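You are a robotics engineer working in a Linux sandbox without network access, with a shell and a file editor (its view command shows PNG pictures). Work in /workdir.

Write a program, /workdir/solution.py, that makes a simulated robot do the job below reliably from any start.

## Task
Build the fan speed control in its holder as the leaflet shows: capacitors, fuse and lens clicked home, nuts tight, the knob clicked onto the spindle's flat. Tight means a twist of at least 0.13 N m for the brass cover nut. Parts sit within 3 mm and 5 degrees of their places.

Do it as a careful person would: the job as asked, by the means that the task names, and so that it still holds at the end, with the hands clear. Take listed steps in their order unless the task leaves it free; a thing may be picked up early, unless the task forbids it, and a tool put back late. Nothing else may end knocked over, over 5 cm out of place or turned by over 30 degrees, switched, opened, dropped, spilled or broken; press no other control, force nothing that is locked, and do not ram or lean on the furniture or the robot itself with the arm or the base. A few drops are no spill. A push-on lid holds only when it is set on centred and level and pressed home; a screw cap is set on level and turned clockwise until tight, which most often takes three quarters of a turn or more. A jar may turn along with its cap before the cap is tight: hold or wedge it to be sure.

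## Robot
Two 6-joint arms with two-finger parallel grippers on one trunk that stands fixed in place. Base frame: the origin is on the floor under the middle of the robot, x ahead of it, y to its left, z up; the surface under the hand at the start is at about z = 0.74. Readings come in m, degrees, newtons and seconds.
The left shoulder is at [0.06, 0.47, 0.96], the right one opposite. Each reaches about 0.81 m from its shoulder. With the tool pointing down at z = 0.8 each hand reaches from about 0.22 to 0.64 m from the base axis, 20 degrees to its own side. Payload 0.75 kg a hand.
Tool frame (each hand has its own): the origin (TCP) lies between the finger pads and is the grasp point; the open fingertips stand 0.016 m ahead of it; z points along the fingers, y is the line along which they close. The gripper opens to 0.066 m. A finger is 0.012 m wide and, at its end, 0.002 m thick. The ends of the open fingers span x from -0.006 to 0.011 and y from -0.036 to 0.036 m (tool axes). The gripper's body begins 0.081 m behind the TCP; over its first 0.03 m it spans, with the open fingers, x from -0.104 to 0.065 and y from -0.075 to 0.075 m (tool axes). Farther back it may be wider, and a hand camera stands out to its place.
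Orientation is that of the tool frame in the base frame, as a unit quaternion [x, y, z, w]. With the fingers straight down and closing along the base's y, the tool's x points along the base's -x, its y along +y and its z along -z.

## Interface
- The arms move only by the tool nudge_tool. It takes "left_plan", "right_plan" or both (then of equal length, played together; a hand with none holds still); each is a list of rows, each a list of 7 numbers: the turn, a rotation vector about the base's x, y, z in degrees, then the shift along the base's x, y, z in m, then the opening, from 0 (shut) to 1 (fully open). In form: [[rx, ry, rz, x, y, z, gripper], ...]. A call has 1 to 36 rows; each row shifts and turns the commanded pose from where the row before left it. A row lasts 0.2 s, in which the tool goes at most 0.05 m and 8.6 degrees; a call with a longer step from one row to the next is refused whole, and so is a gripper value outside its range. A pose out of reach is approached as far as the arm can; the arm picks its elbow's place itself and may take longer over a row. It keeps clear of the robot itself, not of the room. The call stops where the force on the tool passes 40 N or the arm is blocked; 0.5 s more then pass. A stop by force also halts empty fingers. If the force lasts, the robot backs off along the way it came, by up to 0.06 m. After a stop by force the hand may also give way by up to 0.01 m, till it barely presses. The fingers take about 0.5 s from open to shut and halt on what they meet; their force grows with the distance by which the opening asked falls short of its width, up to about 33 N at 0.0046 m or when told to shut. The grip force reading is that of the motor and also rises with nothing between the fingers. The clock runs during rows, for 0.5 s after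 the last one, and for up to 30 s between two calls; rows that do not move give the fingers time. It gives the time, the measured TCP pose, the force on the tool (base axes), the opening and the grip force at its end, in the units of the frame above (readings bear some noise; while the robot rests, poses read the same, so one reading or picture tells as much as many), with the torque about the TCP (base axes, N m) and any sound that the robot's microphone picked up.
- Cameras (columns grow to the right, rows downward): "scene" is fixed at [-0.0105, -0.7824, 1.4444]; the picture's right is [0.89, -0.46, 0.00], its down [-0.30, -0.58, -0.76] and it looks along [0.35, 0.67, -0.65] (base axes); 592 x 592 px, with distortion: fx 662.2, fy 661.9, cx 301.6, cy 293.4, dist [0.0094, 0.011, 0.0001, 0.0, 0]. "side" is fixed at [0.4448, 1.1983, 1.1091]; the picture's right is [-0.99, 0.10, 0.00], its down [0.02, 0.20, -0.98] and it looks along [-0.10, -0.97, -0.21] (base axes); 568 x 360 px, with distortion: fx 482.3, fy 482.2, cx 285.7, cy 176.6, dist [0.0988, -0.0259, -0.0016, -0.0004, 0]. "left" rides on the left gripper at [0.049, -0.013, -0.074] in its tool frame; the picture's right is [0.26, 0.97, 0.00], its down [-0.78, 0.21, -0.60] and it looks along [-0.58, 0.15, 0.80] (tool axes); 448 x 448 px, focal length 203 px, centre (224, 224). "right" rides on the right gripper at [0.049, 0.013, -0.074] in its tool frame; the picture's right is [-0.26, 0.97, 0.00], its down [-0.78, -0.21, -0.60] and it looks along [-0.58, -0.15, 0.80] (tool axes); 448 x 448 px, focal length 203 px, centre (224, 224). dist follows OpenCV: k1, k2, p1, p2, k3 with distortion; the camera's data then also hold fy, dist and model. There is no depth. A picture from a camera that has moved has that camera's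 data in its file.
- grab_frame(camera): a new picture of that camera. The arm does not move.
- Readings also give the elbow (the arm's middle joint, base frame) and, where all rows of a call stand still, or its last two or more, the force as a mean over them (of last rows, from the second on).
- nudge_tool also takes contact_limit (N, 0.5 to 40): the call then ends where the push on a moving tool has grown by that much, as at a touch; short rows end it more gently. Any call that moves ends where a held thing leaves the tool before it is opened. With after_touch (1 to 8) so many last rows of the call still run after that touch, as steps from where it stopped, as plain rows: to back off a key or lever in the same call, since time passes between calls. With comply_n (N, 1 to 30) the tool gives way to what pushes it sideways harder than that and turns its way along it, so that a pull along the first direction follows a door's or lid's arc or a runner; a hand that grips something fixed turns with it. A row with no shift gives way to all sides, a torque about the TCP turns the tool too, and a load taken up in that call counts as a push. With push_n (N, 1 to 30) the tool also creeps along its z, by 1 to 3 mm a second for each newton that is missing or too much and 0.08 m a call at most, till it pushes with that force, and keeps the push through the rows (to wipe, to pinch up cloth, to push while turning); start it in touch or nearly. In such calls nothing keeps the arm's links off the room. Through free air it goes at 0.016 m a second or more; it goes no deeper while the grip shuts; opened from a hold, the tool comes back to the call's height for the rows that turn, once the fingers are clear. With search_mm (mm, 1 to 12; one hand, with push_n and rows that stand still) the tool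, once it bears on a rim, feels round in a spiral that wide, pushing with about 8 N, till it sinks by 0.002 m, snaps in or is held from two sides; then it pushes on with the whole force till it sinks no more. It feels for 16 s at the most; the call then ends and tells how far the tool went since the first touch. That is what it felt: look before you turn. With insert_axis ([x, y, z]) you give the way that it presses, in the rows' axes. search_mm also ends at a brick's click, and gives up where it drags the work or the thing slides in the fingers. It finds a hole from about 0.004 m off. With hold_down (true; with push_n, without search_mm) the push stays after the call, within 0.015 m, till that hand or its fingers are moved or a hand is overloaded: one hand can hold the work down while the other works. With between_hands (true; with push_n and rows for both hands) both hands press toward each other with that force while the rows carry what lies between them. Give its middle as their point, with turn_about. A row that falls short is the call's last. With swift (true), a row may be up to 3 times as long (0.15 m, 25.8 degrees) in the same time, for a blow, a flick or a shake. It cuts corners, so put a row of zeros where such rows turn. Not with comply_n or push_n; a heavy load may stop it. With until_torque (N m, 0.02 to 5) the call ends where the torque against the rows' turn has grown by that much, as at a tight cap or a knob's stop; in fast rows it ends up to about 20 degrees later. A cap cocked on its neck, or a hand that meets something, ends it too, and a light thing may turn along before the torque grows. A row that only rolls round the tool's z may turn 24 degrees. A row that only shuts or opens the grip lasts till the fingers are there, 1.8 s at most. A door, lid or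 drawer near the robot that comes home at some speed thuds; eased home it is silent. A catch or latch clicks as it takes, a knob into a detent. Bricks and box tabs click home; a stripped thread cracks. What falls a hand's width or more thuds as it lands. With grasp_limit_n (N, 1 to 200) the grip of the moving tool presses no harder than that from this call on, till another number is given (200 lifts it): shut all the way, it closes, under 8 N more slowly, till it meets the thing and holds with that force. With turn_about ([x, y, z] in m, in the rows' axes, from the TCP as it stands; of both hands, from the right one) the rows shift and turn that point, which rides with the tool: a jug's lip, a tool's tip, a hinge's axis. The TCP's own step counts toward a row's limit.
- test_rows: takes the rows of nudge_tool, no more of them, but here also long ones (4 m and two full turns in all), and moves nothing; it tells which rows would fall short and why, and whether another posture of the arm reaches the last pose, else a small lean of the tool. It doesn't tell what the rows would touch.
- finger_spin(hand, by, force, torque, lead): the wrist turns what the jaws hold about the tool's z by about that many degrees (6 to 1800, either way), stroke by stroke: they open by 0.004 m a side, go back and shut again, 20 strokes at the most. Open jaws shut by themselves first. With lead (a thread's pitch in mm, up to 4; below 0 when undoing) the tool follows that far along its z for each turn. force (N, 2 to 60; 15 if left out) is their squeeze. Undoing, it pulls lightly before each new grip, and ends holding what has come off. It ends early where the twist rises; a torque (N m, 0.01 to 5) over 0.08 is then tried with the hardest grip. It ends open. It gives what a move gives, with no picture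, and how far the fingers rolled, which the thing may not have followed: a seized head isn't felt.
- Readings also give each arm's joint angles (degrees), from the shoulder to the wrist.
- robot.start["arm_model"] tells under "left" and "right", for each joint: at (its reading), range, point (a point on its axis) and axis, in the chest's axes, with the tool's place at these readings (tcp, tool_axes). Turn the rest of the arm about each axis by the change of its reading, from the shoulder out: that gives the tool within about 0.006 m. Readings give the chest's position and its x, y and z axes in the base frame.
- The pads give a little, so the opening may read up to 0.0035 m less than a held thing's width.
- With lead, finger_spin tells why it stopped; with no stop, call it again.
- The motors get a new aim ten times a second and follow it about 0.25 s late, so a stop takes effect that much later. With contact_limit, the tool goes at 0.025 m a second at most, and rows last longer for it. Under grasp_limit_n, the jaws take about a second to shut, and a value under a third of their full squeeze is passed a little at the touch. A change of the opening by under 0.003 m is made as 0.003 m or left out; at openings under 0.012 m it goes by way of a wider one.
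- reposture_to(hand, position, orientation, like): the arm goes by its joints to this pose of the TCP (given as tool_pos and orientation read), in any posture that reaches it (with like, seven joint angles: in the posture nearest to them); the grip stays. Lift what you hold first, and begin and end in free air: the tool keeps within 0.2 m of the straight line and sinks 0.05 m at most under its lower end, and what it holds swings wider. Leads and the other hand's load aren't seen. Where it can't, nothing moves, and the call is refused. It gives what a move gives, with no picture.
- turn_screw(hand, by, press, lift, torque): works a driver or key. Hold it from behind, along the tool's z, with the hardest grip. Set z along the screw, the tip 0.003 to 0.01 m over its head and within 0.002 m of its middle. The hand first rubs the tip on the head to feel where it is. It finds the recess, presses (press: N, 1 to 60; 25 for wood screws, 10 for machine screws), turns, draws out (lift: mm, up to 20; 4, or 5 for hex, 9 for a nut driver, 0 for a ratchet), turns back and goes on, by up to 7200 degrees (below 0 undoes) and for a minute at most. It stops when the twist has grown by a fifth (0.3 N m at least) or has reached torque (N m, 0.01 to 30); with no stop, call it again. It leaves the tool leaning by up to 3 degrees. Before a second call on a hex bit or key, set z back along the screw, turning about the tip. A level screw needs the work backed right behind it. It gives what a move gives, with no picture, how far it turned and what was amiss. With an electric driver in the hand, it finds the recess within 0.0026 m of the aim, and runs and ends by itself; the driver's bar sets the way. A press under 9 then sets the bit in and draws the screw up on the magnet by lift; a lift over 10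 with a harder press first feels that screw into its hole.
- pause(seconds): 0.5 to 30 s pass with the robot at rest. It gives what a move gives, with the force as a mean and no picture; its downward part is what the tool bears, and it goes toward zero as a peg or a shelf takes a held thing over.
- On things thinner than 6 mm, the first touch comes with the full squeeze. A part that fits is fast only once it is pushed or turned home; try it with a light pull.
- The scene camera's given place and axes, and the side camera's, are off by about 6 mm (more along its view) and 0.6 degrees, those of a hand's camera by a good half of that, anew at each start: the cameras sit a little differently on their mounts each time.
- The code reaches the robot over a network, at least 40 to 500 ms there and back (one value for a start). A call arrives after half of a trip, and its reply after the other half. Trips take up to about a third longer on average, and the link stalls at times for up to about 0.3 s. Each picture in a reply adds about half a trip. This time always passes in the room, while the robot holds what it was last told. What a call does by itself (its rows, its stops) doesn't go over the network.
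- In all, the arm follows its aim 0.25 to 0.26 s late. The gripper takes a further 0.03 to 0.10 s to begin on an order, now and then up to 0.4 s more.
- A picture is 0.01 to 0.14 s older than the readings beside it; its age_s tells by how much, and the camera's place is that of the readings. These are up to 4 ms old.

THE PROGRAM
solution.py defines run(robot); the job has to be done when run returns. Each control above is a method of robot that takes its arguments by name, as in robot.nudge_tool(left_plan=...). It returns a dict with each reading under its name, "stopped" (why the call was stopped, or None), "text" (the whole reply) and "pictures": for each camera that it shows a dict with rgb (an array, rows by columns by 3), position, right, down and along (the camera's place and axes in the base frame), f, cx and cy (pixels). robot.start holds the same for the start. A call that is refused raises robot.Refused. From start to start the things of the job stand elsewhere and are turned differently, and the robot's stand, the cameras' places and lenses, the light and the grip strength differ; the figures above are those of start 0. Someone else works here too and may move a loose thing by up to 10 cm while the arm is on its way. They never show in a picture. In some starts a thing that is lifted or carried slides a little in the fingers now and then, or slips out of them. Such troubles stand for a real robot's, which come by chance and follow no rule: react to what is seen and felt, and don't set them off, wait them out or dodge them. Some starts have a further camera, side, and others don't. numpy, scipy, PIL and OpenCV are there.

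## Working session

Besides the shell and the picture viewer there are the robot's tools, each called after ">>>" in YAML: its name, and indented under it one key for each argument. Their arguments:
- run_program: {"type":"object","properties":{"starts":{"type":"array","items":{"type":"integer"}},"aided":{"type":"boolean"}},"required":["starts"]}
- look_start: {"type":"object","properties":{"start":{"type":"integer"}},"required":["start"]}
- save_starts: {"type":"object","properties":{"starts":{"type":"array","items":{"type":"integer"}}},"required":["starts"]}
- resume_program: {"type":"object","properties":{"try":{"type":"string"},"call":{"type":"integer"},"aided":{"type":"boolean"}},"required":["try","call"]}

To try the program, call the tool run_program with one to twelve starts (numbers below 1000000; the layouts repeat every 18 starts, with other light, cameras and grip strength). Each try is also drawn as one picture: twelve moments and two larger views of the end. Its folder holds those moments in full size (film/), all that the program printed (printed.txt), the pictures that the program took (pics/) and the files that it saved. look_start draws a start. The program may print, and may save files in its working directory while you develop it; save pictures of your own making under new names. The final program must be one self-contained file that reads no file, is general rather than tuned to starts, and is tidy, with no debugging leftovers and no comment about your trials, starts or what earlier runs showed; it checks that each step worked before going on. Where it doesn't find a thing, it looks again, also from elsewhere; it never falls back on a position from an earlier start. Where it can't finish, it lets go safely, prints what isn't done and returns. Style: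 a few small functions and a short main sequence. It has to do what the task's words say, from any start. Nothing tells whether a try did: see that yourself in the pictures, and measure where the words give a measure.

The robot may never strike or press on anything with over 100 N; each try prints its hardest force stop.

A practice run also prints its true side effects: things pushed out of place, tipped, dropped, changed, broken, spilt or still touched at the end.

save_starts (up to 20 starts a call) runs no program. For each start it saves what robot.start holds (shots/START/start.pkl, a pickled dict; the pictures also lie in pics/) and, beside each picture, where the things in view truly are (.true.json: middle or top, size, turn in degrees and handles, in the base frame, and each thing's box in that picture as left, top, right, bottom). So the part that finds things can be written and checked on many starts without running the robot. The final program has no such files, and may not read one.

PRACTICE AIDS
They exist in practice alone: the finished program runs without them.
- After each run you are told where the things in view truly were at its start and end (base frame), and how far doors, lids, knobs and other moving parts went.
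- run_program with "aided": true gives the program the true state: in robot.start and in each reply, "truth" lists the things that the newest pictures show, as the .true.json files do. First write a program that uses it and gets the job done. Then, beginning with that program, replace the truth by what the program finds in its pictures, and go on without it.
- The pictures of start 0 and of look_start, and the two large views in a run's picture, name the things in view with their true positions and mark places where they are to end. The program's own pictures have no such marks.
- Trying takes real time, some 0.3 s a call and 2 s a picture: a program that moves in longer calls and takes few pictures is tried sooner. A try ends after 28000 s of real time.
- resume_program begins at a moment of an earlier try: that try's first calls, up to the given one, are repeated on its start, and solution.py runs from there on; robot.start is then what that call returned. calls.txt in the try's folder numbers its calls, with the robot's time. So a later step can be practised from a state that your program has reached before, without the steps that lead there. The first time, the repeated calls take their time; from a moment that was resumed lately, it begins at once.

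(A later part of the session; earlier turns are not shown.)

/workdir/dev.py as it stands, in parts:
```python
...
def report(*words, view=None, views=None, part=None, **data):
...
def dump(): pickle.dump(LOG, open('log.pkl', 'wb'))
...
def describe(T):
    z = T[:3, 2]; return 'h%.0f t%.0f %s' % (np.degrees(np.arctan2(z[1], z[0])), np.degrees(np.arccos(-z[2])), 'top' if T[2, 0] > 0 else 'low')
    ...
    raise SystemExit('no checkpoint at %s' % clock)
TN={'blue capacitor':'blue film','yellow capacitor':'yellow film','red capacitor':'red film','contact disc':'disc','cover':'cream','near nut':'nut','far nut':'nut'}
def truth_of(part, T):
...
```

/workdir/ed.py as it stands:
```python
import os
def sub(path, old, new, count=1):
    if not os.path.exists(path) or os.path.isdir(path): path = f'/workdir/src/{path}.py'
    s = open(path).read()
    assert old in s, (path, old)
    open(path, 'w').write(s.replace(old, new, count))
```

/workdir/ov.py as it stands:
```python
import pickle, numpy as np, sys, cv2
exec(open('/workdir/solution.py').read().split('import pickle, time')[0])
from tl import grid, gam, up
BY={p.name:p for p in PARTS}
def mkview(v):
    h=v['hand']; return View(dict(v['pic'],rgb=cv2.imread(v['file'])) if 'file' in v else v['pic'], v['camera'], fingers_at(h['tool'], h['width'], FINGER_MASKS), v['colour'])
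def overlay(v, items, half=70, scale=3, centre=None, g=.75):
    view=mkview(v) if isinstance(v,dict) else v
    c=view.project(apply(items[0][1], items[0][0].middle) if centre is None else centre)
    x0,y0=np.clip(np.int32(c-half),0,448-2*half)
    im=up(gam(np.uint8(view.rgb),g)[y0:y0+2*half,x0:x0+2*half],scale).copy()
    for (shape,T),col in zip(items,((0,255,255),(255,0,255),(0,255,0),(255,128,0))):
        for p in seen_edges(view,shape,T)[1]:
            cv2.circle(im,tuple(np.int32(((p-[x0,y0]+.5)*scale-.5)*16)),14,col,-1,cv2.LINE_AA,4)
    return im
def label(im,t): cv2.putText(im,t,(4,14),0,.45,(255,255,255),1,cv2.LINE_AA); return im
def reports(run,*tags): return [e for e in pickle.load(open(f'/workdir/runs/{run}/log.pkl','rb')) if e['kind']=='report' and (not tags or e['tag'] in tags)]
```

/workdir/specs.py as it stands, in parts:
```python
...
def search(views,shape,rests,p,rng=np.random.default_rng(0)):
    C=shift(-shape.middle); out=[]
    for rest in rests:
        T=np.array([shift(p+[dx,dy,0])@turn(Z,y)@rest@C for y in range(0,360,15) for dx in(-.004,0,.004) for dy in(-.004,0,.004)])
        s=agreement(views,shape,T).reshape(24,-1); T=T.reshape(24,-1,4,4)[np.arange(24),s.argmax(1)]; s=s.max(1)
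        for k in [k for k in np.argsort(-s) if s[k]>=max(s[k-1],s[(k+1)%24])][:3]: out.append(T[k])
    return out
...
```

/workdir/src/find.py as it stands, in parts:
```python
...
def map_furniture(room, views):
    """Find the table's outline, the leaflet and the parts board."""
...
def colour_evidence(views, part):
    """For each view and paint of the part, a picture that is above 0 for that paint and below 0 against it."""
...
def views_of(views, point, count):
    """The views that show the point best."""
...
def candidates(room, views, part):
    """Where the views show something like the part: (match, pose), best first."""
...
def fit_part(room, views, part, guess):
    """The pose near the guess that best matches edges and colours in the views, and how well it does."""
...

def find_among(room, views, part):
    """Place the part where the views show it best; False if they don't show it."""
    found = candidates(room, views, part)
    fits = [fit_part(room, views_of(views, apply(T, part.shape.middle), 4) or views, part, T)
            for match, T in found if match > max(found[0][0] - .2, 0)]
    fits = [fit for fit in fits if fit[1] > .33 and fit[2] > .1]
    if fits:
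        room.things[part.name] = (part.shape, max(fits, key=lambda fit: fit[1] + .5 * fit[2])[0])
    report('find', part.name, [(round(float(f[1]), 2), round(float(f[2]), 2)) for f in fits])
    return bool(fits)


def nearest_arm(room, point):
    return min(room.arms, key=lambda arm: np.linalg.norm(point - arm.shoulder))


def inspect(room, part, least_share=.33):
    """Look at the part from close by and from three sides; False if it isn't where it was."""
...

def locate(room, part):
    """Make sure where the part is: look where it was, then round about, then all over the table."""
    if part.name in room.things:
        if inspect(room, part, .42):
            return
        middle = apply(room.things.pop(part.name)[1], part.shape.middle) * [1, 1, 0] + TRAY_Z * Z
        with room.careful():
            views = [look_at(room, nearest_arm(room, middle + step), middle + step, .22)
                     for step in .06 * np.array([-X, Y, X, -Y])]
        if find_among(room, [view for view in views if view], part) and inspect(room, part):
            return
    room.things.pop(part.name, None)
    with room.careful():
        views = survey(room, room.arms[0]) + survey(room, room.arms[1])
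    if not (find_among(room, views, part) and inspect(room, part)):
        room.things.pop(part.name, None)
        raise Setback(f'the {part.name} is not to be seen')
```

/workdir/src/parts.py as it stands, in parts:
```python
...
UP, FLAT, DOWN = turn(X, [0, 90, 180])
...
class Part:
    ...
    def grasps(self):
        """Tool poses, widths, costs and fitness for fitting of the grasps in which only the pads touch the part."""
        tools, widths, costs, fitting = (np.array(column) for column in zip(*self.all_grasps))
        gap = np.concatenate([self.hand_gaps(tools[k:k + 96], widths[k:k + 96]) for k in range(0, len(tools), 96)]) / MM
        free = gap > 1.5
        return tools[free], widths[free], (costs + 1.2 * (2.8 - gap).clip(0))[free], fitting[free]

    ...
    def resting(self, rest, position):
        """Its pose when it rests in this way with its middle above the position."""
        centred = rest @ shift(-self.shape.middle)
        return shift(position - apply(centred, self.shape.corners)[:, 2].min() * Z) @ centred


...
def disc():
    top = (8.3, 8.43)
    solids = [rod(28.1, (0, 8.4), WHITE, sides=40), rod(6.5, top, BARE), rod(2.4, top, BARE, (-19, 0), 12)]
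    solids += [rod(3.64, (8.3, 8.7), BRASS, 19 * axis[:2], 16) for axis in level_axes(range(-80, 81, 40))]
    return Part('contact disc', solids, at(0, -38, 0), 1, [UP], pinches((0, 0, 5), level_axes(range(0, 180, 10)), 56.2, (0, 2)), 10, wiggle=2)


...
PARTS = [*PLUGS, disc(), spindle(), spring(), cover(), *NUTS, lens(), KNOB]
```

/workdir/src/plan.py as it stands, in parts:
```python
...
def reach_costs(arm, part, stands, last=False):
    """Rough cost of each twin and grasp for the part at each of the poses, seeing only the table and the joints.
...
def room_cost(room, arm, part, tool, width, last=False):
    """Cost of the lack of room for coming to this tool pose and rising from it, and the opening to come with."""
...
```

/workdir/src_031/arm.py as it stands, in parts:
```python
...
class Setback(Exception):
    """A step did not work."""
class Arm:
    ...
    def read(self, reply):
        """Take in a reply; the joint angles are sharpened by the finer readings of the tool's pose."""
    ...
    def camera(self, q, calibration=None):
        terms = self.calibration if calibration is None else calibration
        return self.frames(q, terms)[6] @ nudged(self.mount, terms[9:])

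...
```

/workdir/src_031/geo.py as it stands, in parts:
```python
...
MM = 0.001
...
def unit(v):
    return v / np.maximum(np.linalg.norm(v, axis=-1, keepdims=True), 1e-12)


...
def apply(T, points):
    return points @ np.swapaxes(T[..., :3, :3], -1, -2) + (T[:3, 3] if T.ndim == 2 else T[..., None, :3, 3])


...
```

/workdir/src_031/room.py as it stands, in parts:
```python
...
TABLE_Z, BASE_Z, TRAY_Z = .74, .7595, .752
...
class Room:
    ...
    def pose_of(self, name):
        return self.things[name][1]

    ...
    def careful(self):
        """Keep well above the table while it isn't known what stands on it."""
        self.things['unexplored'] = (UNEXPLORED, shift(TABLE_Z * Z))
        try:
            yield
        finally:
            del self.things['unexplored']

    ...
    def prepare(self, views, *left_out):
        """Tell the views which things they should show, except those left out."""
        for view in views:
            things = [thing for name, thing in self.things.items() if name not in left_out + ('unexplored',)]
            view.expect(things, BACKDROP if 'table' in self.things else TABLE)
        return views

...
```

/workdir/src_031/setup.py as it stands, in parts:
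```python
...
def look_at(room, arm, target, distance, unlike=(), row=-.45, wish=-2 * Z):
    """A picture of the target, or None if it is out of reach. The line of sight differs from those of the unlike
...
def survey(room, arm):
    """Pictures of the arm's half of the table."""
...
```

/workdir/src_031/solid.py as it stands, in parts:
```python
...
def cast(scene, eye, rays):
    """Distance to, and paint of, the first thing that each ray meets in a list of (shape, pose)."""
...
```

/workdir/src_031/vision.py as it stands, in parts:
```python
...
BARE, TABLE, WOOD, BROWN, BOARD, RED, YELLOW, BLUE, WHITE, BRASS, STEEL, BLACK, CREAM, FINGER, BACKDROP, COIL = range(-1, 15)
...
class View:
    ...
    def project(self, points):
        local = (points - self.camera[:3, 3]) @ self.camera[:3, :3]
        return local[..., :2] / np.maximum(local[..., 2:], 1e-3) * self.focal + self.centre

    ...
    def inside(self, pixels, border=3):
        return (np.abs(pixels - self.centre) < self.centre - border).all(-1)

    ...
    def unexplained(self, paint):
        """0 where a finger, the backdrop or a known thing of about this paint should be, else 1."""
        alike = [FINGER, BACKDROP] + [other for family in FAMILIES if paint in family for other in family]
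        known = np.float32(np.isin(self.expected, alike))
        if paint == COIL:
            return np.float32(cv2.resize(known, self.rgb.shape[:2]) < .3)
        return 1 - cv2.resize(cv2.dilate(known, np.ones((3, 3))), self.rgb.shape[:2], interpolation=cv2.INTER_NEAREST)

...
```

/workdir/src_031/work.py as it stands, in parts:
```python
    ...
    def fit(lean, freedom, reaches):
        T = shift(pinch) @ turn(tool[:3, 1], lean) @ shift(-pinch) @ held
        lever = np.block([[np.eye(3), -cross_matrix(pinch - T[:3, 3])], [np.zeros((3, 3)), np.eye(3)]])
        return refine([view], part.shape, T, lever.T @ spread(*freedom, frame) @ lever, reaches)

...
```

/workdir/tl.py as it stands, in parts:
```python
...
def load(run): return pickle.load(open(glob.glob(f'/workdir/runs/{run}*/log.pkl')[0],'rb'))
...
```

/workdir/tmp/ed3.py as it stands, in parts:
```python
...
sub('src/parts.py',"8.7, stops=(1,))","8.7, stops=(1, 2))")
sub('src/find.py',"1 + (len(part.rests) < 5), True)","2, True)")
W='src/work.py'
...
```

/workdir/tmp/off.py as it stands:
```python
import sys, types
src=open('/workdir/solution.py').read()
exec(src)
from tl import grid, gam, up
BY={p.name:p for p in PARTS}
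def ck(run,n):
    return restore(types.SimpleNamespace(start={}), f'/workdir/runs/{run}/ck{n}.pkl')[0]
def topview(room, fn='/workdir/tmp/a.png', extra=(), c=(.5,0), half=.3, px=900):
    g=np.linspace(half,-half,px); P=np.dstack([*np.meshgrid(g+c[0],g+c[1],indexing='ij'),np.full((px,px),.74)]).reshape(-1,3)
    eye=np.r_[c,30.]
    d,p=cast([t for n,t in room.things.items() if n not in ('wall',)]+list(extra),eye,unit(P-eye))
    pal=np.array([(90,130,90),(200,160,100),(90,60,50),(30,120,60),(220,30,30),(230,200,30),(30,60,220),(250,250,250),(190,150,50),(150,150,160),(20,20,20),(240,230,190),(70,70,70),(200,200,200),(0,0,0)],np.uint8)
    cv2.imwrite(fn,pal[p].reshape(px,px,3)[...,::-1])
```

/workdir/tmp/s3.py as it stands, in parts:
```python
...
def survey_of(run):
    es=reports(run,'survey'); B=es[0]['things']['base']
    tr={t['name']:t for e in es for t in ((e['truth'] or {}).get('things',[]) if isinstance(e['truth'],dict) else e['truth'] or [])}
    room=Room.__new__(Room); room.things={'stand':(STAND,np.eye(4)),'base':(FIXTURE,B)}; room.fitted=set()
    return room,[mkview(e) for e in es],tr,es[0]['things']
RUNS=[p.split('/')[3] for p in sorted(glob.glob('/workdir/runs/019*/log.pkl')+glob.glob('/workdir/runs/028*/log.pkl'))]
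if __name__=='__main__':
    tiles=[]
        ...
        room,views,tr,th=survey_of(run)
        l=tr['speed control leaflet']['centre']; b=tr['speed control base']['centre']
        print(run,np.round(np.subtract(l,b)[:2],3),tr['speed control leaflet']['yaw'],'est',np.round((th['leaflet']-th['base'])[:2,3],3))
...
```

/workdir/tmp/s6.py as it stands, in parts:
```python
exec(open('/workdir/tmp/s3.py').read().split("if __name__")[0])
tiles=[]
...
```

```bash
cd /workdir && cat > tmp/e1.py <<'E'
from ed import sub
s=open('src/find.py').read()
a=s.index("def find_among"); b=s.index("def nearest_arm")
s=s[:a]+'''def find_among(room, views, part, leeway):
    """Poses at which the views show the part, best first; only those whose colours match within the leeway of the best."""
    found = candidates(room, views, part)
    fits = [fit_part(room, views_of(views, apply(T, part.shape.middle), 4) or views, part, T)
            for match, T in found if match > max(found[0][0] - leeway, 0)]
    report('find', part.name, [(round(float(f[1]), 2), round(float(f[2]), 2)) for f in fits])
    return [T for T, share, match in sorted(fits, key=lambda fit: -fit[1] - .5 * fit[2]) if share > .33 and match > .1]


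'''+s[b:]
a=s.index("def locate")
s=s[:a]+'''def search(room, part, views):
    """Inspect what looks like the part in these views, till it is found."""
    for T in find_among(room, views, part, .5):
        room.things[part.name] = (part.shape, T)
        if inspect(room, part):
            return True
        del room.things[part.name]
    return False


def locate(room, part):
    """Make sure where the part is: look where it was, then round about, then all over the table."""
    if part.name in room.things:
        if inspect(room, part, .42):
            return
        middle = apply(room.things.pop(part.name)[1], part.shape.middle) * [1, 1, 0] + TRAY_Z * Z
        with room.careful():
            views = [look_at(room, nearest_arm(room, middle + step), middle + step, .22)
                     for step in .06 * np.array([-X, Y, X, -Y])]
        if search(room, part, [view for view in views if view]):
            return
    with room.careful():
        views = survey(room, room.arms[0]) + survey(room, room.arms[1])
    if not search(room, part, views):
        raise Setback(f'the {part.name} is not to be seen')
'''
open('src/find.py','w').write(s)
sub('setup','''        find_among(room, views, part)
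''','''        for T in find_among(room, views, part, .2)[:1]:
            room.things[part.name] = (part.shape, T)
''')
E
./py tmp/e1.py; ./mk dev.py; timeout 500 ./py tmp/t3.py 019_start1 | cut -c1-260; cat src/vision.py
```

```text
2176 solution.py
== 019_start1 [0.5636 0.0311]
blue cap 4.8s r w34+20 [h76 t7 top]>[h-15 t8 top] | l w34+20 [h-15 t52 low]>[h0 t38 top] q12=58,56 lean0.0
yellow c 15.5s l w21+20 [h-124 t30 top]>[h-90 t60 low] | l w11+20 [h0 t52 low]>[h-90 t38 top] q12=59,53 lean0.0
red capa 4.0s r w26+20 [h170 t8 top]>[h-15 t8 top] | l w26+20 [h-15 t37 low]>[h0 t52 top] q12=51,80 lean0.0
fuse     3.6s r w34+13 [h-61 t30 top]>[h90 t30 top] | l w26+20 [h-90 t52 low]>[h-90 t38 top] q12=56,60 lean0.0
contact  0.8s l w56+10 [h54 t37 top]>[h-20 t38 top] q12=62,50 lean0.0
spindle  3.4s r w6+20 [h87 t60 low]>[h-22 t36 top] | l w6+13 [h-20 t51 low]>[h-75 t45 top] q12=60,53 lean0.0
spring   13.9s FAIL
cover    0.8s l w54+12 [h-2 t45 top]>[h0 t45 top] q12=66,37 lean0.0
near nut 1.9s r w18+7 [h-53 t30 low]>[h15 t60 top] q12=57,65 lean0.0 | sweep l 130 h20 t30 low q2=37 | sweep l 50 h-20 t20 low q2=50
far nut  5.4s r w18+20 [h33 t22 low]>[h105 t23 low] | l w18+20 [h-75 t30 low]>[h-75 t60 top] q12=60,57 lean0.0 | sweep l 70 h-5 t40 low q2=39 | sweep l 50 h-15 t40 low q2=44
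lens     4.9s r w16+20 [h-11 t30 top]>[h30 t30 top] | l w16+20 [h-0 t30 top]>[h-60 t30 top] q12=50,62 lean0.0
knob     7.3s r w31+20 [h13 t23 top]>[h85 t22 top] | r w31+20 [h-25 t38 top]>[h20 t38 top] q12=55,54 lean0.0


# ---------------------------------------------------------------- pictures

BARE, TABLE, WOOD, BROWN, BOARD, RED, YELLOW, BLUE, WHITE, BRASS, STEEL, BLACK, CREAM, FINGER, BACKDROP, COIL = range(-1, 15)
FAMILIES = (WHITE, STEEL, COIL, CREAM, BLACK, BARE), (YELLOW, BRASS), (RED,), (BLUE,), (WOOD,), (BLACK, BROWN)
# paint: colour (log red/green, log green/blue), its least and greatest share, its spread, and the
# darkest and lightest log brightness beside the table's
PAINTS = {TABLE: ((-.21, .09), .85, 1.25, .04, -1.1, .5), WOOD: ((.16, .25), .8, 1.2, .04, -.7, .6),
          BROWN: ((.17, .02), .65, 1.35, .045, -1., -.1), BOARD: ((-.55, .24), .7, 1.15, .07, -.9, .3),
          RED: ((.8, .03), .5, 1.7, .12, -.9, .7), YELLOW: ((.16, .83), .62, 1.6, .1, -.6, .8),
          BLUE: ((-.38, -.47), .45, 1.5, .11, -1., .6), WHITE: ((-.04, -.05), 0, 2.5, .045, -.05, 1.),
          BRASS: ((.2, .58), .76, 1.7, .08, -.9, .7), STEEL: ((.03, .05), -1, 2, .06, -.8, .5),
          BLACK: ((-.04, -.08), 0, 1.5, .06, -3., -.42), CREAM: ((.01, .09), .7, 1.5, .05, -.25, .8),
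          FINGER: ((-.03, -.05), 0, 2, .06, -3., -.3), BACKDROP: ((0, -.03), -2, 2.5, .045, -.3, 1.),
          COIL: ((.03, .05), -1, 2, .22, -3., 1.)}
PAIRS = np.array([[1., -1, 0], [0, 1, -1]]).T
Fit = namedtuple('Fit', 'pose information share length')


class View:
    """A hand camera's picture, with the camera's pose and the things that may hide others in it."""

    def __init__(self, picture, camera, fingers, table_colour):
        self.rgb = picture['rgb'].astype(np.float32)
        self.focal, self.centre = picture['f'], np.array([picture['cx'], picture['cy']]) - .5
        self.camera, self.fingers, self.maps = camera, fingers, {}
        self.expect([])
        logs = np.log(cv2.GaussianBlur(self.rgb, (0, 0), .7) + 12)
        colour = np.dstack([logs @ PAIRS, logs.max(2)]).astype(np.float32)
        self.table_colour = table_colour
        if table_colour is None:
            green = (colour[..., 0] < -.05) & (colour[..., 1] > .05) & (colour[..., 1] - colour[..., 0] > .22)
            self.table_colour = np.median(colour[green], 0) if green.any() else np.r_[PAINTS[TABLE][0], 5]
        for tolerance in (.09, .05):
            table = np.linalg.norm(colour[..., :2] - self.table_colour[:2], axis=2) < tolerance
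            if table.mean() > .03:
                self.table_colour = np.r_[np.median(colour[table, :2], 0), np.percentile(colour[table, 2], 65)]
        self.colour = np.float16(colour - self.table_colour + [*PAINTS[TABLE][0], 0])

    def project(self, points):
        local = (points - self.camera[:3, 3]) @ self.camera[:3, :3]
        return local[..., :2] / np.maximum(local[..., 2:], 1e-3) * self.focal + self.centre

    def rays(self, pixels):
        return unit(np.c_[(pixels - self.centre) / self.focal, np.ones(len(pixels))]) @ self.camera[:3, :3].T

    def inside(self, pixels, border=3):
        return (np.abs(pixels - self.centre) < self.centre - border).all(-1)

    def expect(self, things, beyond=TABLE):
        """Note which known things the picture should show, besides the fingers, and what lies beyond them."""
        self.hiders = self.fingers + list(things)
        size = self.rgb.shape[0]
        grid = np.stack(np.meshgrid(*[np.arange(1.5, size, 4)] * 2), -1)
        depth, paint = cast(self.hiders, self.camera[:3, 3], self.rays(grid.reshape(-1, 2)))
        self.expected = np.where(np.isfinite(depth), paint, beyond).reshape(grid.shape[:2])

    def unexplained(self, paint):
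        """0 where a finger, the backdrop or a known thing of about this paint should be, else 1."""
        alike = [FINGER, BACKDROP] + [other for family in FAMILIES if paint in family for other in family]
        known = np.float32(np.isin(self.expected, alike))
        if paint == COIL:
            return np.float32(cv2.resize(known, self.rgb.shape[:2]) < .3)
        return 1 - cv2.resize(cv2.dilate(known, np.ones((3, 3))), self.rgb.shape[:2], interpolation=cv2.INTER_NEAREST)

    def strangeness(self):
        """How unlike each pixel is to what should be there, from 0 to 1."""
        spread_out = lambda mask: cv2.resize(cv2.dilate(np.float32(mask), np.ones((3, 3))), self.rgb.shape[:2])
        return 1 - np.max([spread_out(self.expected == paint) * (np.sqrt(self.likeness(paint)) if paint in PAINTS else 1)
                           for paint in np.unique(self.expected)], 0)

    def likeness(self, paint):
        """How much each pixel looks like the paint, from 0 to 1."""
        if paint not in self.maps:
            hue, least, most, spread, darkest, lightest = PAINTS[paint]
            red, green, light = cv2.split(np.float32(self.colour))
            share = np.clip((red * hue[0] + green * hue[1]) / (hue[0] ** 2 + hue[1] ** 2), least, most)
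            off = ((red - share * hue[0]) ** 2 + (green - share * hue[1]) ** 2) / spread ** 2
            like = np.exp(-.5 * (off + ((light - light.clip(darkest, lightest)) / .15) ** 2))
            if paint == COIL:
                like = np.maximum(like * fine_pattern(self.rgb), self.likeness(STEEL))
            self.maps[paint] = np.uint8(255 * like + .5)
        return self.maps[paint] * np.float32(1 / 255)


def fine_pattern(rgb):
    """How much light and dark alternate within a few pixels, from 0 to 1."""
    light, disc = np.log(rgb.mean(2) + 20), cv2.getStructuringElement(cv2.MORPH_ELLIPSE, (5, 5))
    swing = cv2.morphologyEx(light, cv2.MORPH_CLOSE, disc) - cv2.morphologyEx(light, cv2.MORPH_OPEN, disc)
    swing = cv2.GaussianBlur(cv2.morphologyEx(swing, cv2.MORPH_CLOSE, disc), (0, 0), .7)
    return swing ** 2 / (swing ** 2 + .25 ** 2)


def sample(image, pixels):
    pixels = pixels.astype(np.float32)
    return cv2.remap(image, pixels[..., 0], pixels[..., 1], cv2.INTER_LINEAR, borderMode=cv2.BORDER_REPLICATE)


def seen_edges(view, shape, T):
    """The shape's edge points in sight: place, pixel, tangent in pixels and the paints on both sides."""
    eye = view.camera[:3, 3]
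    edges = shape.edges[shape.outline(apply(inverse(T), eye))]
    points = apply(T, edges[:, 0])
    pixels = view.project(points)
    keep = view.inside(pixels)
    points, pixels = points[keep], pixels[keep]
    tangents = view.project(points + edges[keep, 1] @ T[:3, :3].T) - pixels
    across = 1.2 * unit(tangents) @ [[0, 1], [-1, 0]]
    rays = view.rays(np.concatenate([pixels, pixels - across, pixels + across]))
    own_depth, own_paint = (a.reshape(3, -1) for a in cast([(shape, T)], eye, rays))
    depth, paint = (a.reshape(3, -1) for a in cast(view.hiders, eye, rays))
    distance = np.linalg.norm(points - eye, axis=1)
    keep = (own_depth[0] > distance - .3 * MM) & (depth.min(0) > distance - .5 * MM) & (paint != FINGER).all(0)
    paints = np.where(own_depth < depth, own_paint, paint)[1:]
    return points[keep], pixels[keep], tangents[keep], paints[:, keep]


def edge_candidates(view, pixels, tangents, paints, reach):
    """For each edge point the three likeliest offsets of the edge in the picture, with their scores."""
    along = unit(tangents)[:, None]
    steps = np.arange(-np.ceil(reach) - 2, np.ceil(reach) + 2.1, .5)
    lines = pixels[:, None] + steps[:, None] * (along @ [[0, 1], [-1, 0]])
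    profile = sum(sample(view.rgb, lines + k * along) for k in (-.8, 0, .8)) / 3
    change = np.linalg.norm(profile[:, 5:-1] - profile[:, 1:-5] + profile[:, 4:-2] - profile[:, 2:-4], axis=2)
    change /= np.sqrt(profile[:, 3:-3].mean(2) + 20)
    looks = np.zeros(paints.shape + steps.shape)
    for paint in np.unique(paints[paints >= 0]):
        rows = (paints == paint).any(0)
        like = sample(view.likeness(paint), lines[rows])
        for side in (0, 1):
            mine, theirs = paints[side, rows, None], paints[1 - side, rows, None]
            backing = (mine <= WOOD) & (theirs == paint) & (mine != paint)
            looks[side, rows] = np.maximum(looks[side, rows], (mine == paint) * like + backing * (1 - .8 * like) * np.where(mine < 0, 1, .7))
    before, peak, after = change[:, :-2], change[:, 1:-1], change[:, 2:]
    score = ((peak >= before) & (peak > after)) * peak ** 2 / (peak ** 2 + 9)
    score = score * (.25 + .75 * looks[0, :, :-8]) * (.25 + .75 * looks[1, :, 8:])
    offset = steps[4:-4] + .25 * (before - after) / np.minimum(before - 2 * peak + after, -1e-6)
    best = np.argsort(-score, axis=1)[:, :3]
    return np.take_along_axis(offset, best, 1), np.take_along_axis(score, best, 1)


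def edge_terms(view, shape, T, reach):
    """How each edge point moves across itself with the pose, where it may lie, and its weight."""
    points, pixels, tangents, paints = seen_edges(view, shape, T)
    if len(points) == 0:
        return np.zeros((0, 6)), np.zeros((0, 3)), np.zeros((0, 3)), np.zeros(0)
    across = unit(tangents) @ [[0, 1], [-1, 0]]
    slope = np.stack([((view.project(points + 1e-6 * e) - pixels) * across).sum(1) for e in np.eye(3)], 1) * 1e6
    slope = np.c_[slope, np.cross(points - T[:3, 3], slope)]
    weight = np.minimum(np.linalg.norm(tangents, axis=1) / 3, 1)
    return (slope, *edge_candidates(view, pixels, tangents, paints, reach), weight)


def spread(shifts, turns, frame=np.eye(4)):
    """Information matrix of a pose that is known to so many mm and degrees along the frame's axes."""
    sigma = np.r_[np.ones(3) * shifts * MM, np.radians(np.ones(3) * turns)]
    axes = np.kron(np.eye(2), frame[:3, :3])
    return axes @ np.diag(sigma ** -2.) @ axes.T


def refine(views, shape, T, prior, reaches=(5, 3, 2, 1.5), centre=None):
    """Fit the pose to the edges in the views. Gives the pose, its information, the share of edges found and their length."""
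    centre = T if centre is None else centre
    shapes = shape if isinstance(shape, list) else [shape] * len(views)
    for reach in reaches:
        terms = [edge_terms(view, seen, T, reach) for view, seen in zip(views, shapes)]
        slope, offset, score, weight = (np.concatenate(part) for part in zip(*terms))
        step, pull = np.zeros(6), prior @ step_between(T, centre)
        for sigma in np.geomspace(reach / 1.5, max(reach / 4, .45), 5):
            belief = score * np.exp(-.5 * ((offset - (slope @ step)[:, None]) / sigma) ** 2)
            belief /= belief.sum(1, keepdims=True) + .08
            found = weight * belief.sum(1)
            information = slope.T @ (slope * found[:, None])
            step = np.linalg.solve(information + prior, slope.T @ (weight * (belief * offset).sum(1)) + pull)
        T = nudged(T, step)
    return Fit(T, information, found.sum() / (weight.sum() + 2), weight.sum())
```

```bash
cd /workdir && ./w 019_start1 | grep -n -i "spring\|abort\|setback" | head -30; cat > tmp/f5.py <<'E'
exec(open('tmp/t3.py').read().split('for arg in sys.argv')[0])
for run in ('019_start1','028_start37','028_start43'):
    n=[l.split()[2] for l in open(f'runs/{run}/printed.txt') if 'CK' in l and 'known' in l][0]
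    room=ck(run,n); B=room.pose_of('base'); p=BY['spring']
    print(run,room.pose_of('spring').round(3)[:3], room.pose_of('leaflet')[:2,3]-B[:2,3])
    topview(room,f'tmp/{run}.png',c=(.56,0),half=.35,px=500)
    for q in PARTS[:6]: room.things[q.name]=(q.shape,B@q.place); room.fitted.add(q.name)
    for arm in room.arms:
        c=reach_costs(arm,p,(B@p.place)[None],True)[0]; idx=np.argwhere(np.isfinite(c)); print(arm.side,len(idx))
        res=[]
        for t,g in idx[np.argsort(c[np.isfinite(c)])][:400]:
            tool=B@p.place@p.twins[t]@p.grasps[0][g]
            res.append((round(c[t,g]+room_cost(room,arm,p,tool,p.grasps[1][g],True)[0],2),describe(tool)))
        print(sorted(res)[:6])
cv2.imwrite('tmp/a.png',np.hstack([cv2.imread(f'tmp/{r}.png') for r in ('019_start1','028_start37','028_start43')]))
E
./py tmp/f5.py
```

```text
14: 169 find spring [(0.48, 0.22), (0.51, 0.18)]
119:Setback: the red capacitor does not go home.
120: 906 SETBACK the red capacitor does not go home
121: 906 CK 312 setback
199: 1461 inspect spring 3 0.31 0.02
200: 1476 find spring [(0.58, 0.25), (0.58, 0.25)]
201: 1510 inspect spring 3 0.49 0.23
202: 1510 off spring 115.31 -38.26 89.98
203: 1510 aside spring right 12.6 h72 t37 low
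204: 1521 approach spring 0.52 [-0.65 -1.66 -0.16 -0. 0. 0.37]
206: 1533 load spring 2 [0.37 0.46 0.69] [-1.91 0.2 -1.67 0.06 12.41 0.04]
207:Setback: the spring has turned in the fingers.
208: 1533 SETBACK the spring has turned in the fingers
209: 1533 CK 533 setback
211: 1568 inspect spring 3 0.41 0.25
212: 1580 find spring [(0.53, 0.27)]
213: 1600 inspect spring 3 0.42 0.25
214: 1600 off spring 221.74 -36.69 0.13
215: 1600 carry spring right 12.6 h-38 t30 low h45 t30 low True
216: 1617 approach spring 0.39 [-1.42 1.9 -0.1 -0. 0. 0.03]
218:Setback: the fingers missed the spring.
219: 1631 SETBACK the fingers missed the spring
220: 1631 CK 568 setback
221: 1646 inspect spring 3 0.45 0.21
222: 1646 off spring 223.07 -36.67 0.1
223: 1646 carry spring right 12.6 h-36 t38 top h15 t38 top True
224: 1657 approach spring 0.38 [ 0.61 -0.46 0.01 0. 0. -0.01]
226:Setback: the fingers missed the spring.
227: 1678 SETBACK the fingers missed the spring
228: 1678 CK 585 setback
019_start1 [[ 0.068  0.04  -0.997  0.51 ]
 [ 0.859 -0.511  0.038 -0.065]
 [-0.508 -0.859 -0.069  0.747]] [0.0969 0.0005]
right 380
[(np.float64(0.61), 'h15 t45 top'), (np.float64(0.61), 'h15 t45 top'), (np.float64(0.63), 'h15 t38 top'), (np.float64(0.63), 'h15 t38 top'), (np.float64(0.64), 'h60 t38 top'), (np.float64(0.64), 'h60 t38 top')]
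left 312
[(np.float64(0.72), 'h-60 t38 top'), (np.float64(0.72), 'h-60 t38 top'), (np.float64(0.83), 'h-30 t38 top'), (np.float64(0.83), 'h-30 t38 top'), (np.float64(0.94), 'h-60 t37 top'), (np.float64(0.94), 'h-60 t38 top')]
028_start37 [[-1.    -0.     0.027  0.663]
 [ 0.027 -0.     1.     0.147]
 [-0.     1.     0.     0.745]] [0.1771 0.0016]
right 408
[(np.float64(0.61), 'h15 t45 top'), (np.float64(0.61), 'h15 t45 top'), (np.float64(0.62), 'h15 t38 top'), (np.float64(0.62), 'h15 t38 top'), (np.float64(0.63), 'h60 t38 top'), (np.float64(0.63), 'h60 t38 top')]
left 316
[(np.float64(0.71), 'h-60 t38 top'), (np.float64(0.71), 'h-60 t38 top'), (np.float64(0.83), 'h-30 t38 top'), (np.float64(0.83), 'h-30 t38 top'), (np.float64(0.94), 'h-60 t37 top'), (np.float64(0.94), 'h-60 t38 top')]
028_start43 [[-0.997 -0.077  0.     0.673]
 [ 0.077 -0.997  0.     0.248]
 [ 0.     0.     1.     0.74 ]] [0.097  0.0185]
right 364
[(np.float64(0.62), 'h15 t45 top'), (np.float64(0.62), 'h15 t45 top'), (np.float64(0.62), 'h60 t38 top'), (np.float64(0.62), 'h60 t38 top'), (np.float64(0.66), 'h15 t38 top'), (np.float64(0.66), 'h15 t38 top')]
left 284
[(np.float64(0.81), 'h-30 t38 top'), (np.float64(0.81), 'h-30 t38 top'), (np.float64(0.81), 'h-60 t38 top'), (np.float64(0.81), 'h-60 t38 top'), (np.float64(1.03), 'h-60 t37 top'), (np.float64(1.03), 'h-60 t38 top')]
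```

View /workdir/tmp/a.png

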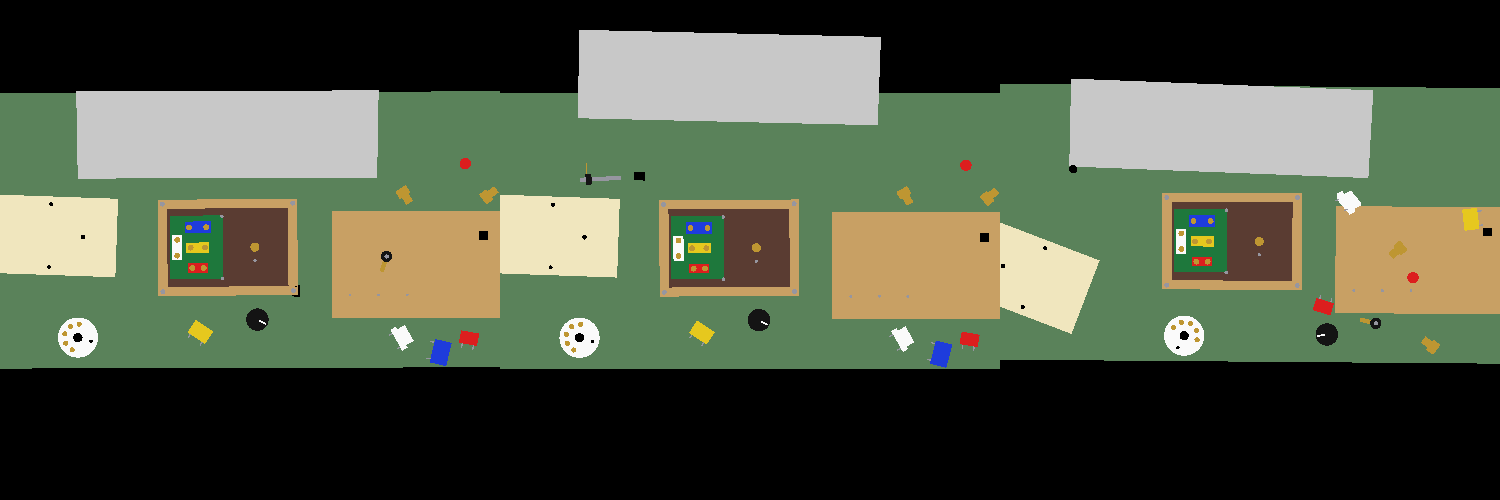

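```bash
cd /workdir && cat > tmp/s7.py <<'E'
exec(open('/workdir/tmp/s3.py').read().split("if __name__")[0])
import time
def report(*a,**k): LAST[:]=a
LAST=[]
KEY={'blue capacitor':'blue film','yellow capacitor':'yellow film','red capacitor':'red film','fuse':'fuse','contact disc':'disc','spindle':'spindle','spring':'spring','cover':'cream','near nut':'nut','far nut':'nut','lens':'lens','knob':'knob'}
for run in sys.argv[1:]:
    room,views,tr,th=survey_of(run); base=th['base']; t0=time.time()
    es=reports(run,'survey'); alltr=[t for e in es for t in ((e['truth'] or {}).get('things',[]) if isinstance(e['truth'],dict) else e['truth'] or [])]
    off=base[:2,3]-tr['speed control base']['centre'][:2]
    map_furniture(room,views); print('==',run,'tray' in room.things)
    for part in sorted(PARTS, key=lambda part: -np.prod(np.sort(np.ptp(part.shape.solids[0].corners, axis=0))[1:])):
        Ts=find_among(room, views, part, .2)
        cs=[np.array(t['centre'][:2])+off for t in alltr if KEY[part.name] in t['name']]
        err=lambda T: min([np.linalg.norm(apply(T,part.shape.middle)[:2]-c) for c in cs] or [9])*1e3
        for T in Ts[:1]: room.things[part.name]=(part.shape,T)
        if not Ts or err(Ts[0])>9 or part.name=='spring':
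            print(part.name,'true',cs[:1],[round(err(T)) for T in Ts],LAST[2],flush=True)
            if not Ts or err(Ts[0])>9:
                print('   cands',[(round(float(m),2),round(err(T)),T[:2,3].round(3).tolist()) for m,T in candidates(room,views,part)])
    print('t',time.time()-t0)
    pickle.dump({n:T for n,(s,T) in room.things.items()},open(f'tmp/things_{run}.pkl','wb'))
E
(./py tmp/s7.py 019_start1 019_start7 028_start44 > tmp/o1.txt 2>&1 &  ./py tmp/s7.py 028_start37 028_start43 > tmp/o2.txt 2>&1; wait); cat tmp/o1.txt tmp/o2.txt
```

```text
== 019_start1 True
spring true [array([ 0.6226, -0.1059])] [1] [(0.68, 0.58)]
t 59.39500904083252
== 019_start7 True
spring true [array([0.4028, 0.1174])] [1] [(0.61, -0.02), (0.69, 0.31)]
t 66.1582944393158
== 028_start44 True
spring true [array([ 0.3227, -0.4006])] [4] [(0.68, 0.52)]
t 56.59558367729187
== 028_start37 True
spring true [array([ 0.6218, -0.1078])] [2] [(0.54, 0.71)]
t 61.597508907318115
== 028_start43 True
spring true [array([0.403 , 0.1172])] [300] [(0.64, -0.04), (0.37, 0.29), (0.0, 0.02), (0.32, 0.01)]
   cands [(0.15, 1, [0.409, 0.114]), (0.13, 295, [0.673, 0.228]), (0.1, 279, [0.669, 0.025]), (0.06, 216, [0.518, -0.073])]
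t 84.79822301864624
```

```bash
cd /workdir && cat > tmp/s8.py <<'E'
exec(open('/workdir/tmp/s3.py').read().split("if __name__")[0])
def report(*a,**k): pass
tiles=[]
for run in ('028_start43','019_start7'):
    room,views,tr,th=survey_of(run); map_furniture(room,views)
    for n,T in pickle.load(open(f'tmp/things_{run}.pkl','rb')).items():
        if n in BY and n!='spring': room.things[n]=(BY[n].shape,T)
    part=BY['spring']; c=np.array([.403,.1172,.746]); print([v for k,v in tr.items() if 'spring' in k])
    room.prepare(views,'spring'); near=views_of(views,c,4)
    T,share,match=fit_part(room,near,part,part.resting(FLAT,np.r_[c[:2],.74])); print(T.round(3),share,match)
    ev=colour_evidence(near,part)
    for v,e in zip(near,ev):
        im=overlay(v,[(part.shape,T)],half=28,scale=5)
        cc=v.project(c); x0,y0=np.clip(np.int32(v.project(apply(T,part.shape.middle))-28),0,448-56)
        m=e[COIL][y0:y0+56,x0:x0+56]; u=v.unexplained(COIL)[y0:y0+56,x0:x0+56]
        tiles.append(np.vstack([im,up(np.uint8(255*np.dstack([(m*1.5).clip(0,1),u*.4,(-m*2).clip(0,1)])),5)]))
    while len(tiles)%4: tiles.append(0*tiles[0])
cv2.imwrite('tmp/a.png',np.vstack([np.hstack(tiles[:4]),np.hstack(tiles[4:])])[...,::-1])
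E
./py tmp/s8.py
```

```text
[{'name': 'pressure spring', 'centre': [0.396, 0.122, 0.746], 'size': [0.013, 0.013, 0.016], 'yaw': -119.0, 'tilt': 90, 'foot_top_z': [0.738, 0.754]}]
[[-0.612 -0.084 -0.786  0.413]
 [ 0.609 -0.684 -0.401  0.112]
 [-0.504 -0.725  0.47   0.745]
 [ 0.     0.     0.     1.   ]] 0.5988093726950606 0.1813050599188062
[{'name': 'pressure spring', 'centre': [0.396, 0.122, 0.746], 'size': [0.013, 0.013, 0.016], 'yaw': -119.0, 'tilt': 90, 'foot_top_z': [0.738, 0.754]}]
[[-0.453  0.    -0.892  0.41 ]
 [-0.892 -0.     0.453  0.115]
 [-0.     1.     0.     0.746]
 [ 0.     0.     0.     1.   ]] 0.6933105693837486 0.3105067591101164
```

View /workdir/tmp/a.png

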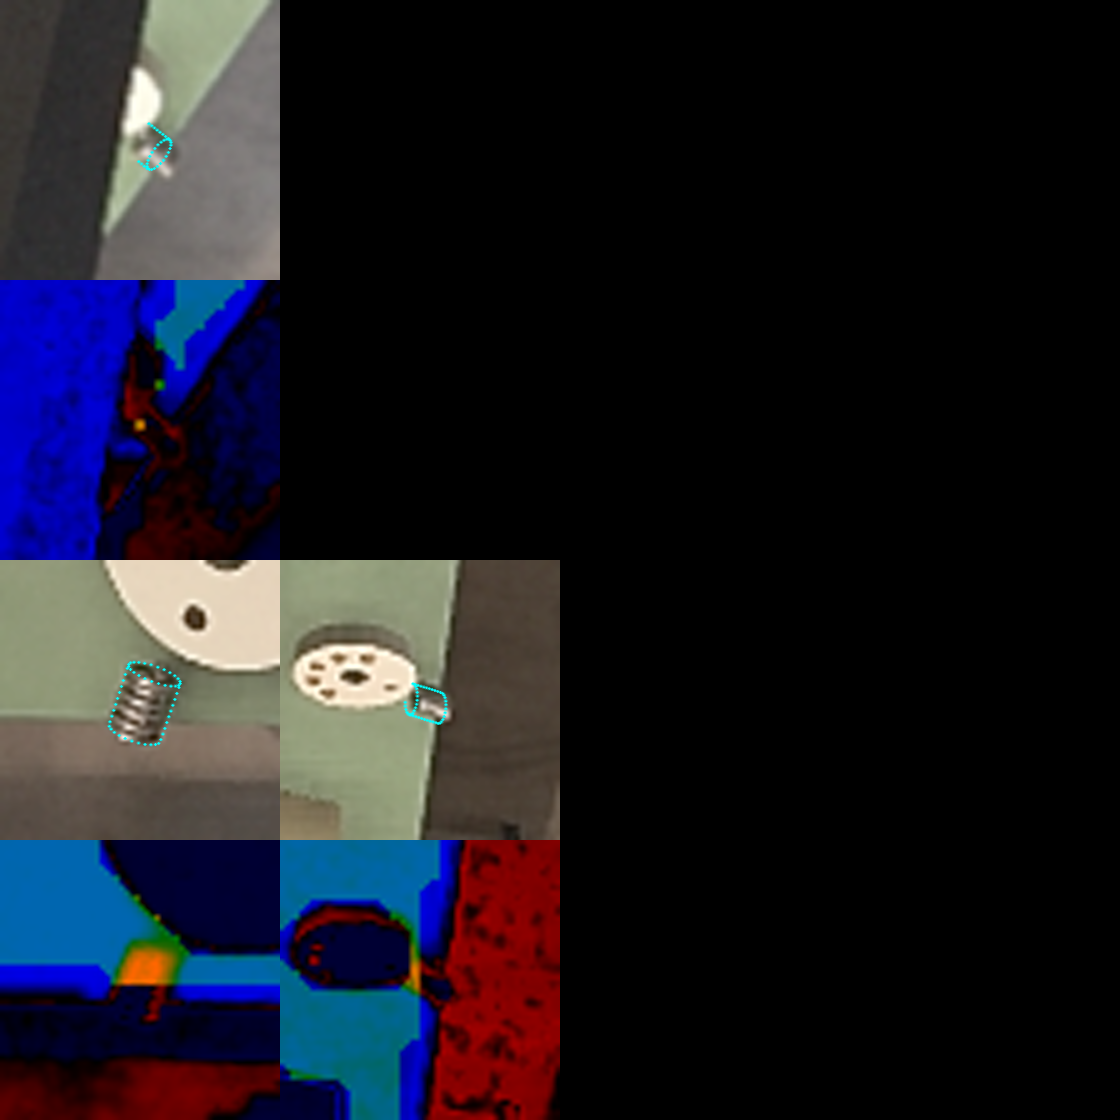

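```bash
cd /workdir && cat > tmp/e1.py <<'E'
from ed import sub
sub('find','''        pixel = view.project(point)
        seen = view.inside(pixel, 15) and view.expected[int(pixel[1]) // 4, int(pixel[0]) // 4] not in (FINGER, BACKDROP)
        return seen / np.linalg.norm(point - view.camera[:3, 3])
''','''        eye = view.camera[:3, 3]
        distance, ((depth,), (paint,)) = np.linalg.norm(point - eye), cast(view.hiders, eye, unit(point - eye)[None])
        hidden = paint in (FINGER, BACKDROP) and depth < distance + 10 * MM
        return (view.inside(view.project(point), 15) and not hidden) / distance
''')
E
./py tmp/e1.py; ./mk dev.py; (./py tmp/s7.py 019_start7 028_start52 019_start14 > tmp/o1.txt 2>&1 &  ./py tmp/s7.py 028_start43 028_start37 028_start39 > tmp/o2.txt 2>&1; wait); cat tmp/o1.txt tmp/o2.txt
```

```text
2177 solution.py
== 019_start7 True
spring true [array([0.4028, 0.1174])] [1] [(0.61, 0.21), (0.56, 0.02)]
t 73.55595302581787
== 028_start52 True
spring true [array([ 0.5053, -0.3387])] [1] [(0.56, 0.53)]
t 77.1843774318695
== 019_start14 True
cover true [array([0.523 , 0.2675])] [11] [(0.74, 0.64)]
   cands [(0.57, 13, [0.536, 0.267])]
blue capacitor true [array([ 0.409 , -0.4545])] [9] [(0.79, 1.03)]
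   cands [(0.98, 9, [0.408, -0.455])]
yellow capacitor true [array([ 0.594 , -0.4835])] [10] [(0.72, 0.95)]
   cands [(0.95, 10, [0.58, -0.491]), (0.25, 245, [0.582, -0.237]), (0.16, 85, [0.522, -0.516])]
far nut true [array([ 0.528 , -0.5265])] [11] [(0.68, 0.6)]
   cands [(0.6, 12, [0.514, -0.538])]
spring true [array([ 0.385 , -0.1695])] [4] [(0.76, 0.6)]
t 89.16062140464783
== 028_start43 True
spring true [array([0.403 , 0.1172])] [1, 291] [(0.65, 0.14), (0.34, 0.15), (0.0, 0.04), (0.31, -0.01)]
t 82.78326964378357
== 028_start37 True
spring true [array([ 0.6218, -0.1078])] [2] [(0.54, 0.72)]
t 81.54530167579651
== 028_start39 True
spring true [array([ 0.3191, -0.1214])] [1] [(0.78, 0.56)]
t 81.1287488937378
```

```bash
cd /workdir && cat w; ./w 028_start36 | grep -n -B14 -A3 "STOPPED" | cut -c1-220 | head -90
```

```text
#!/bin/bash
awk -v a=${2:-0} -v b=${3:-99999} '$1+0>=a && $1+0<=b' /workdir/runs/$1/printed.txt | grep -v -E "stroke|assembly" | cut -c1-${4:-170} | sed 's/  */ /g'
222- 1503 lowered 17.0 10.37 [-2.8 6.2 4.2]
223- 1505 lowered 21.0 4.78 [ 1.6 -1.6 2.2]
224- 1507 lowered 25.0 2.68 [ 1.2 -1. 4.1]
225- 1509 lowered 26.5 2.18 [-0.6 3. 4.6]
226- 1511 press 5 0.43 [-1.3 5.4 6. ]
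227- 1523 placed cover [0.76 0.76 0.25] [-0.24 -0.04 0.23 -0.12 -0.12 0.73] ([0.414, -0.069, 0.783], -89.0, 0)
228- 1523 off cover 0.29 0.23 0.75
229- 1523 CK 541 done cover
230- 1542 inspect near nut 3 0.63 0.68
231- 1542 off near nut 379.43 -60.42 90.06
232- 1542 carry near nut right 17.6 h-88 t33 top h0 t60 low True
233- 1562 approach near nut 0.7 [ 0.25 -0.65 0.02 0. -0. 0.79]
234- new key stops so far 1, the hardest at 40 N
235- new key stopped in row 11 (right hand) the force on the tool passed its limit at 40 N (the readings are from after the stop); the commanded pose is now the measured on
236: 1572 STOPPED stopped in row 11 (right hand): the force on the tool passed its limit at 40 N (the readings are from after the stop); the commanded pose is now the measure
237-Setback: the right arm met with trouble: stopped in row 11 (right hand): the force on the tool passed its limit at 40 N (the readings are from after the stop); the comman
238- 1572 SETBACK the right arm met with trouble: stopped in row 11 (right hand): the force on the tool passed its limit at 40 N (the readings are from after the stop); the c
239- 1572 CK 554 setback
240- 1589 inspect near nut 3 0.6 0.67
241- 1589 off near nut 379.9 -60.43 89.97
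242- 1589 carry near nut right 24.0 h159 t15 top h135 t0 low False
243- 1612 approach near nut 0.64 [-0.56 -0.03 -0.07 -0.01 0. 0.53]
244- new key stopped in row 9 (right hand) the force on the tool passed its limit at 42 N (the readings are from after the stop); the commanded pose is now the measured one
245: 1619 STOPPED stopped in row 9 (right hand): the force on the tool passed its limit at 42 N (the readings are from after the stop); the commanded pose is now the measured
246-Setback: the right arm met with trouble: stopped in row 9 (right hand): the force on the tool passed its limit at 42 N (the readings are from after the stop); the command
247- 1619 SETBACK the right arm met with trouble: stopped in row 9 (right hand): the force on the tool passed its limit at 42 N (the readings are from after the stop); the co
248- 1619 CK 566 setback
249- 1633 inspect near nut 3 0.59 0.68
250- 1633 off near nut 379.75 -60.43 90.02
251- 1633 carry near nut right 24.0 h-140 t0 low h-45 t0 top False
252- 1661 approach near nut 0.71 [ 0.83 -0.42 -0.06 0. -0. 0.7 ]
253: 1672 STOPPED stopped in row 11 (right hand): the force on the tool passed its limit at 44 N (the readings are from after the stop); the commanded pose is now the measure
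254-Setback: the right arm met with trouble: stopped in row 11 (right hand): the force on the tool passed its limit at 44 N (the readings are from after the stop); the comman
255- 1672 SETBACK the right arm met with trouble: stopped in row 11 (right hand): the force on the tool passed its limit at 44 N (the readings are from after the stop); the c
256- 1672 CK 580 setback
```

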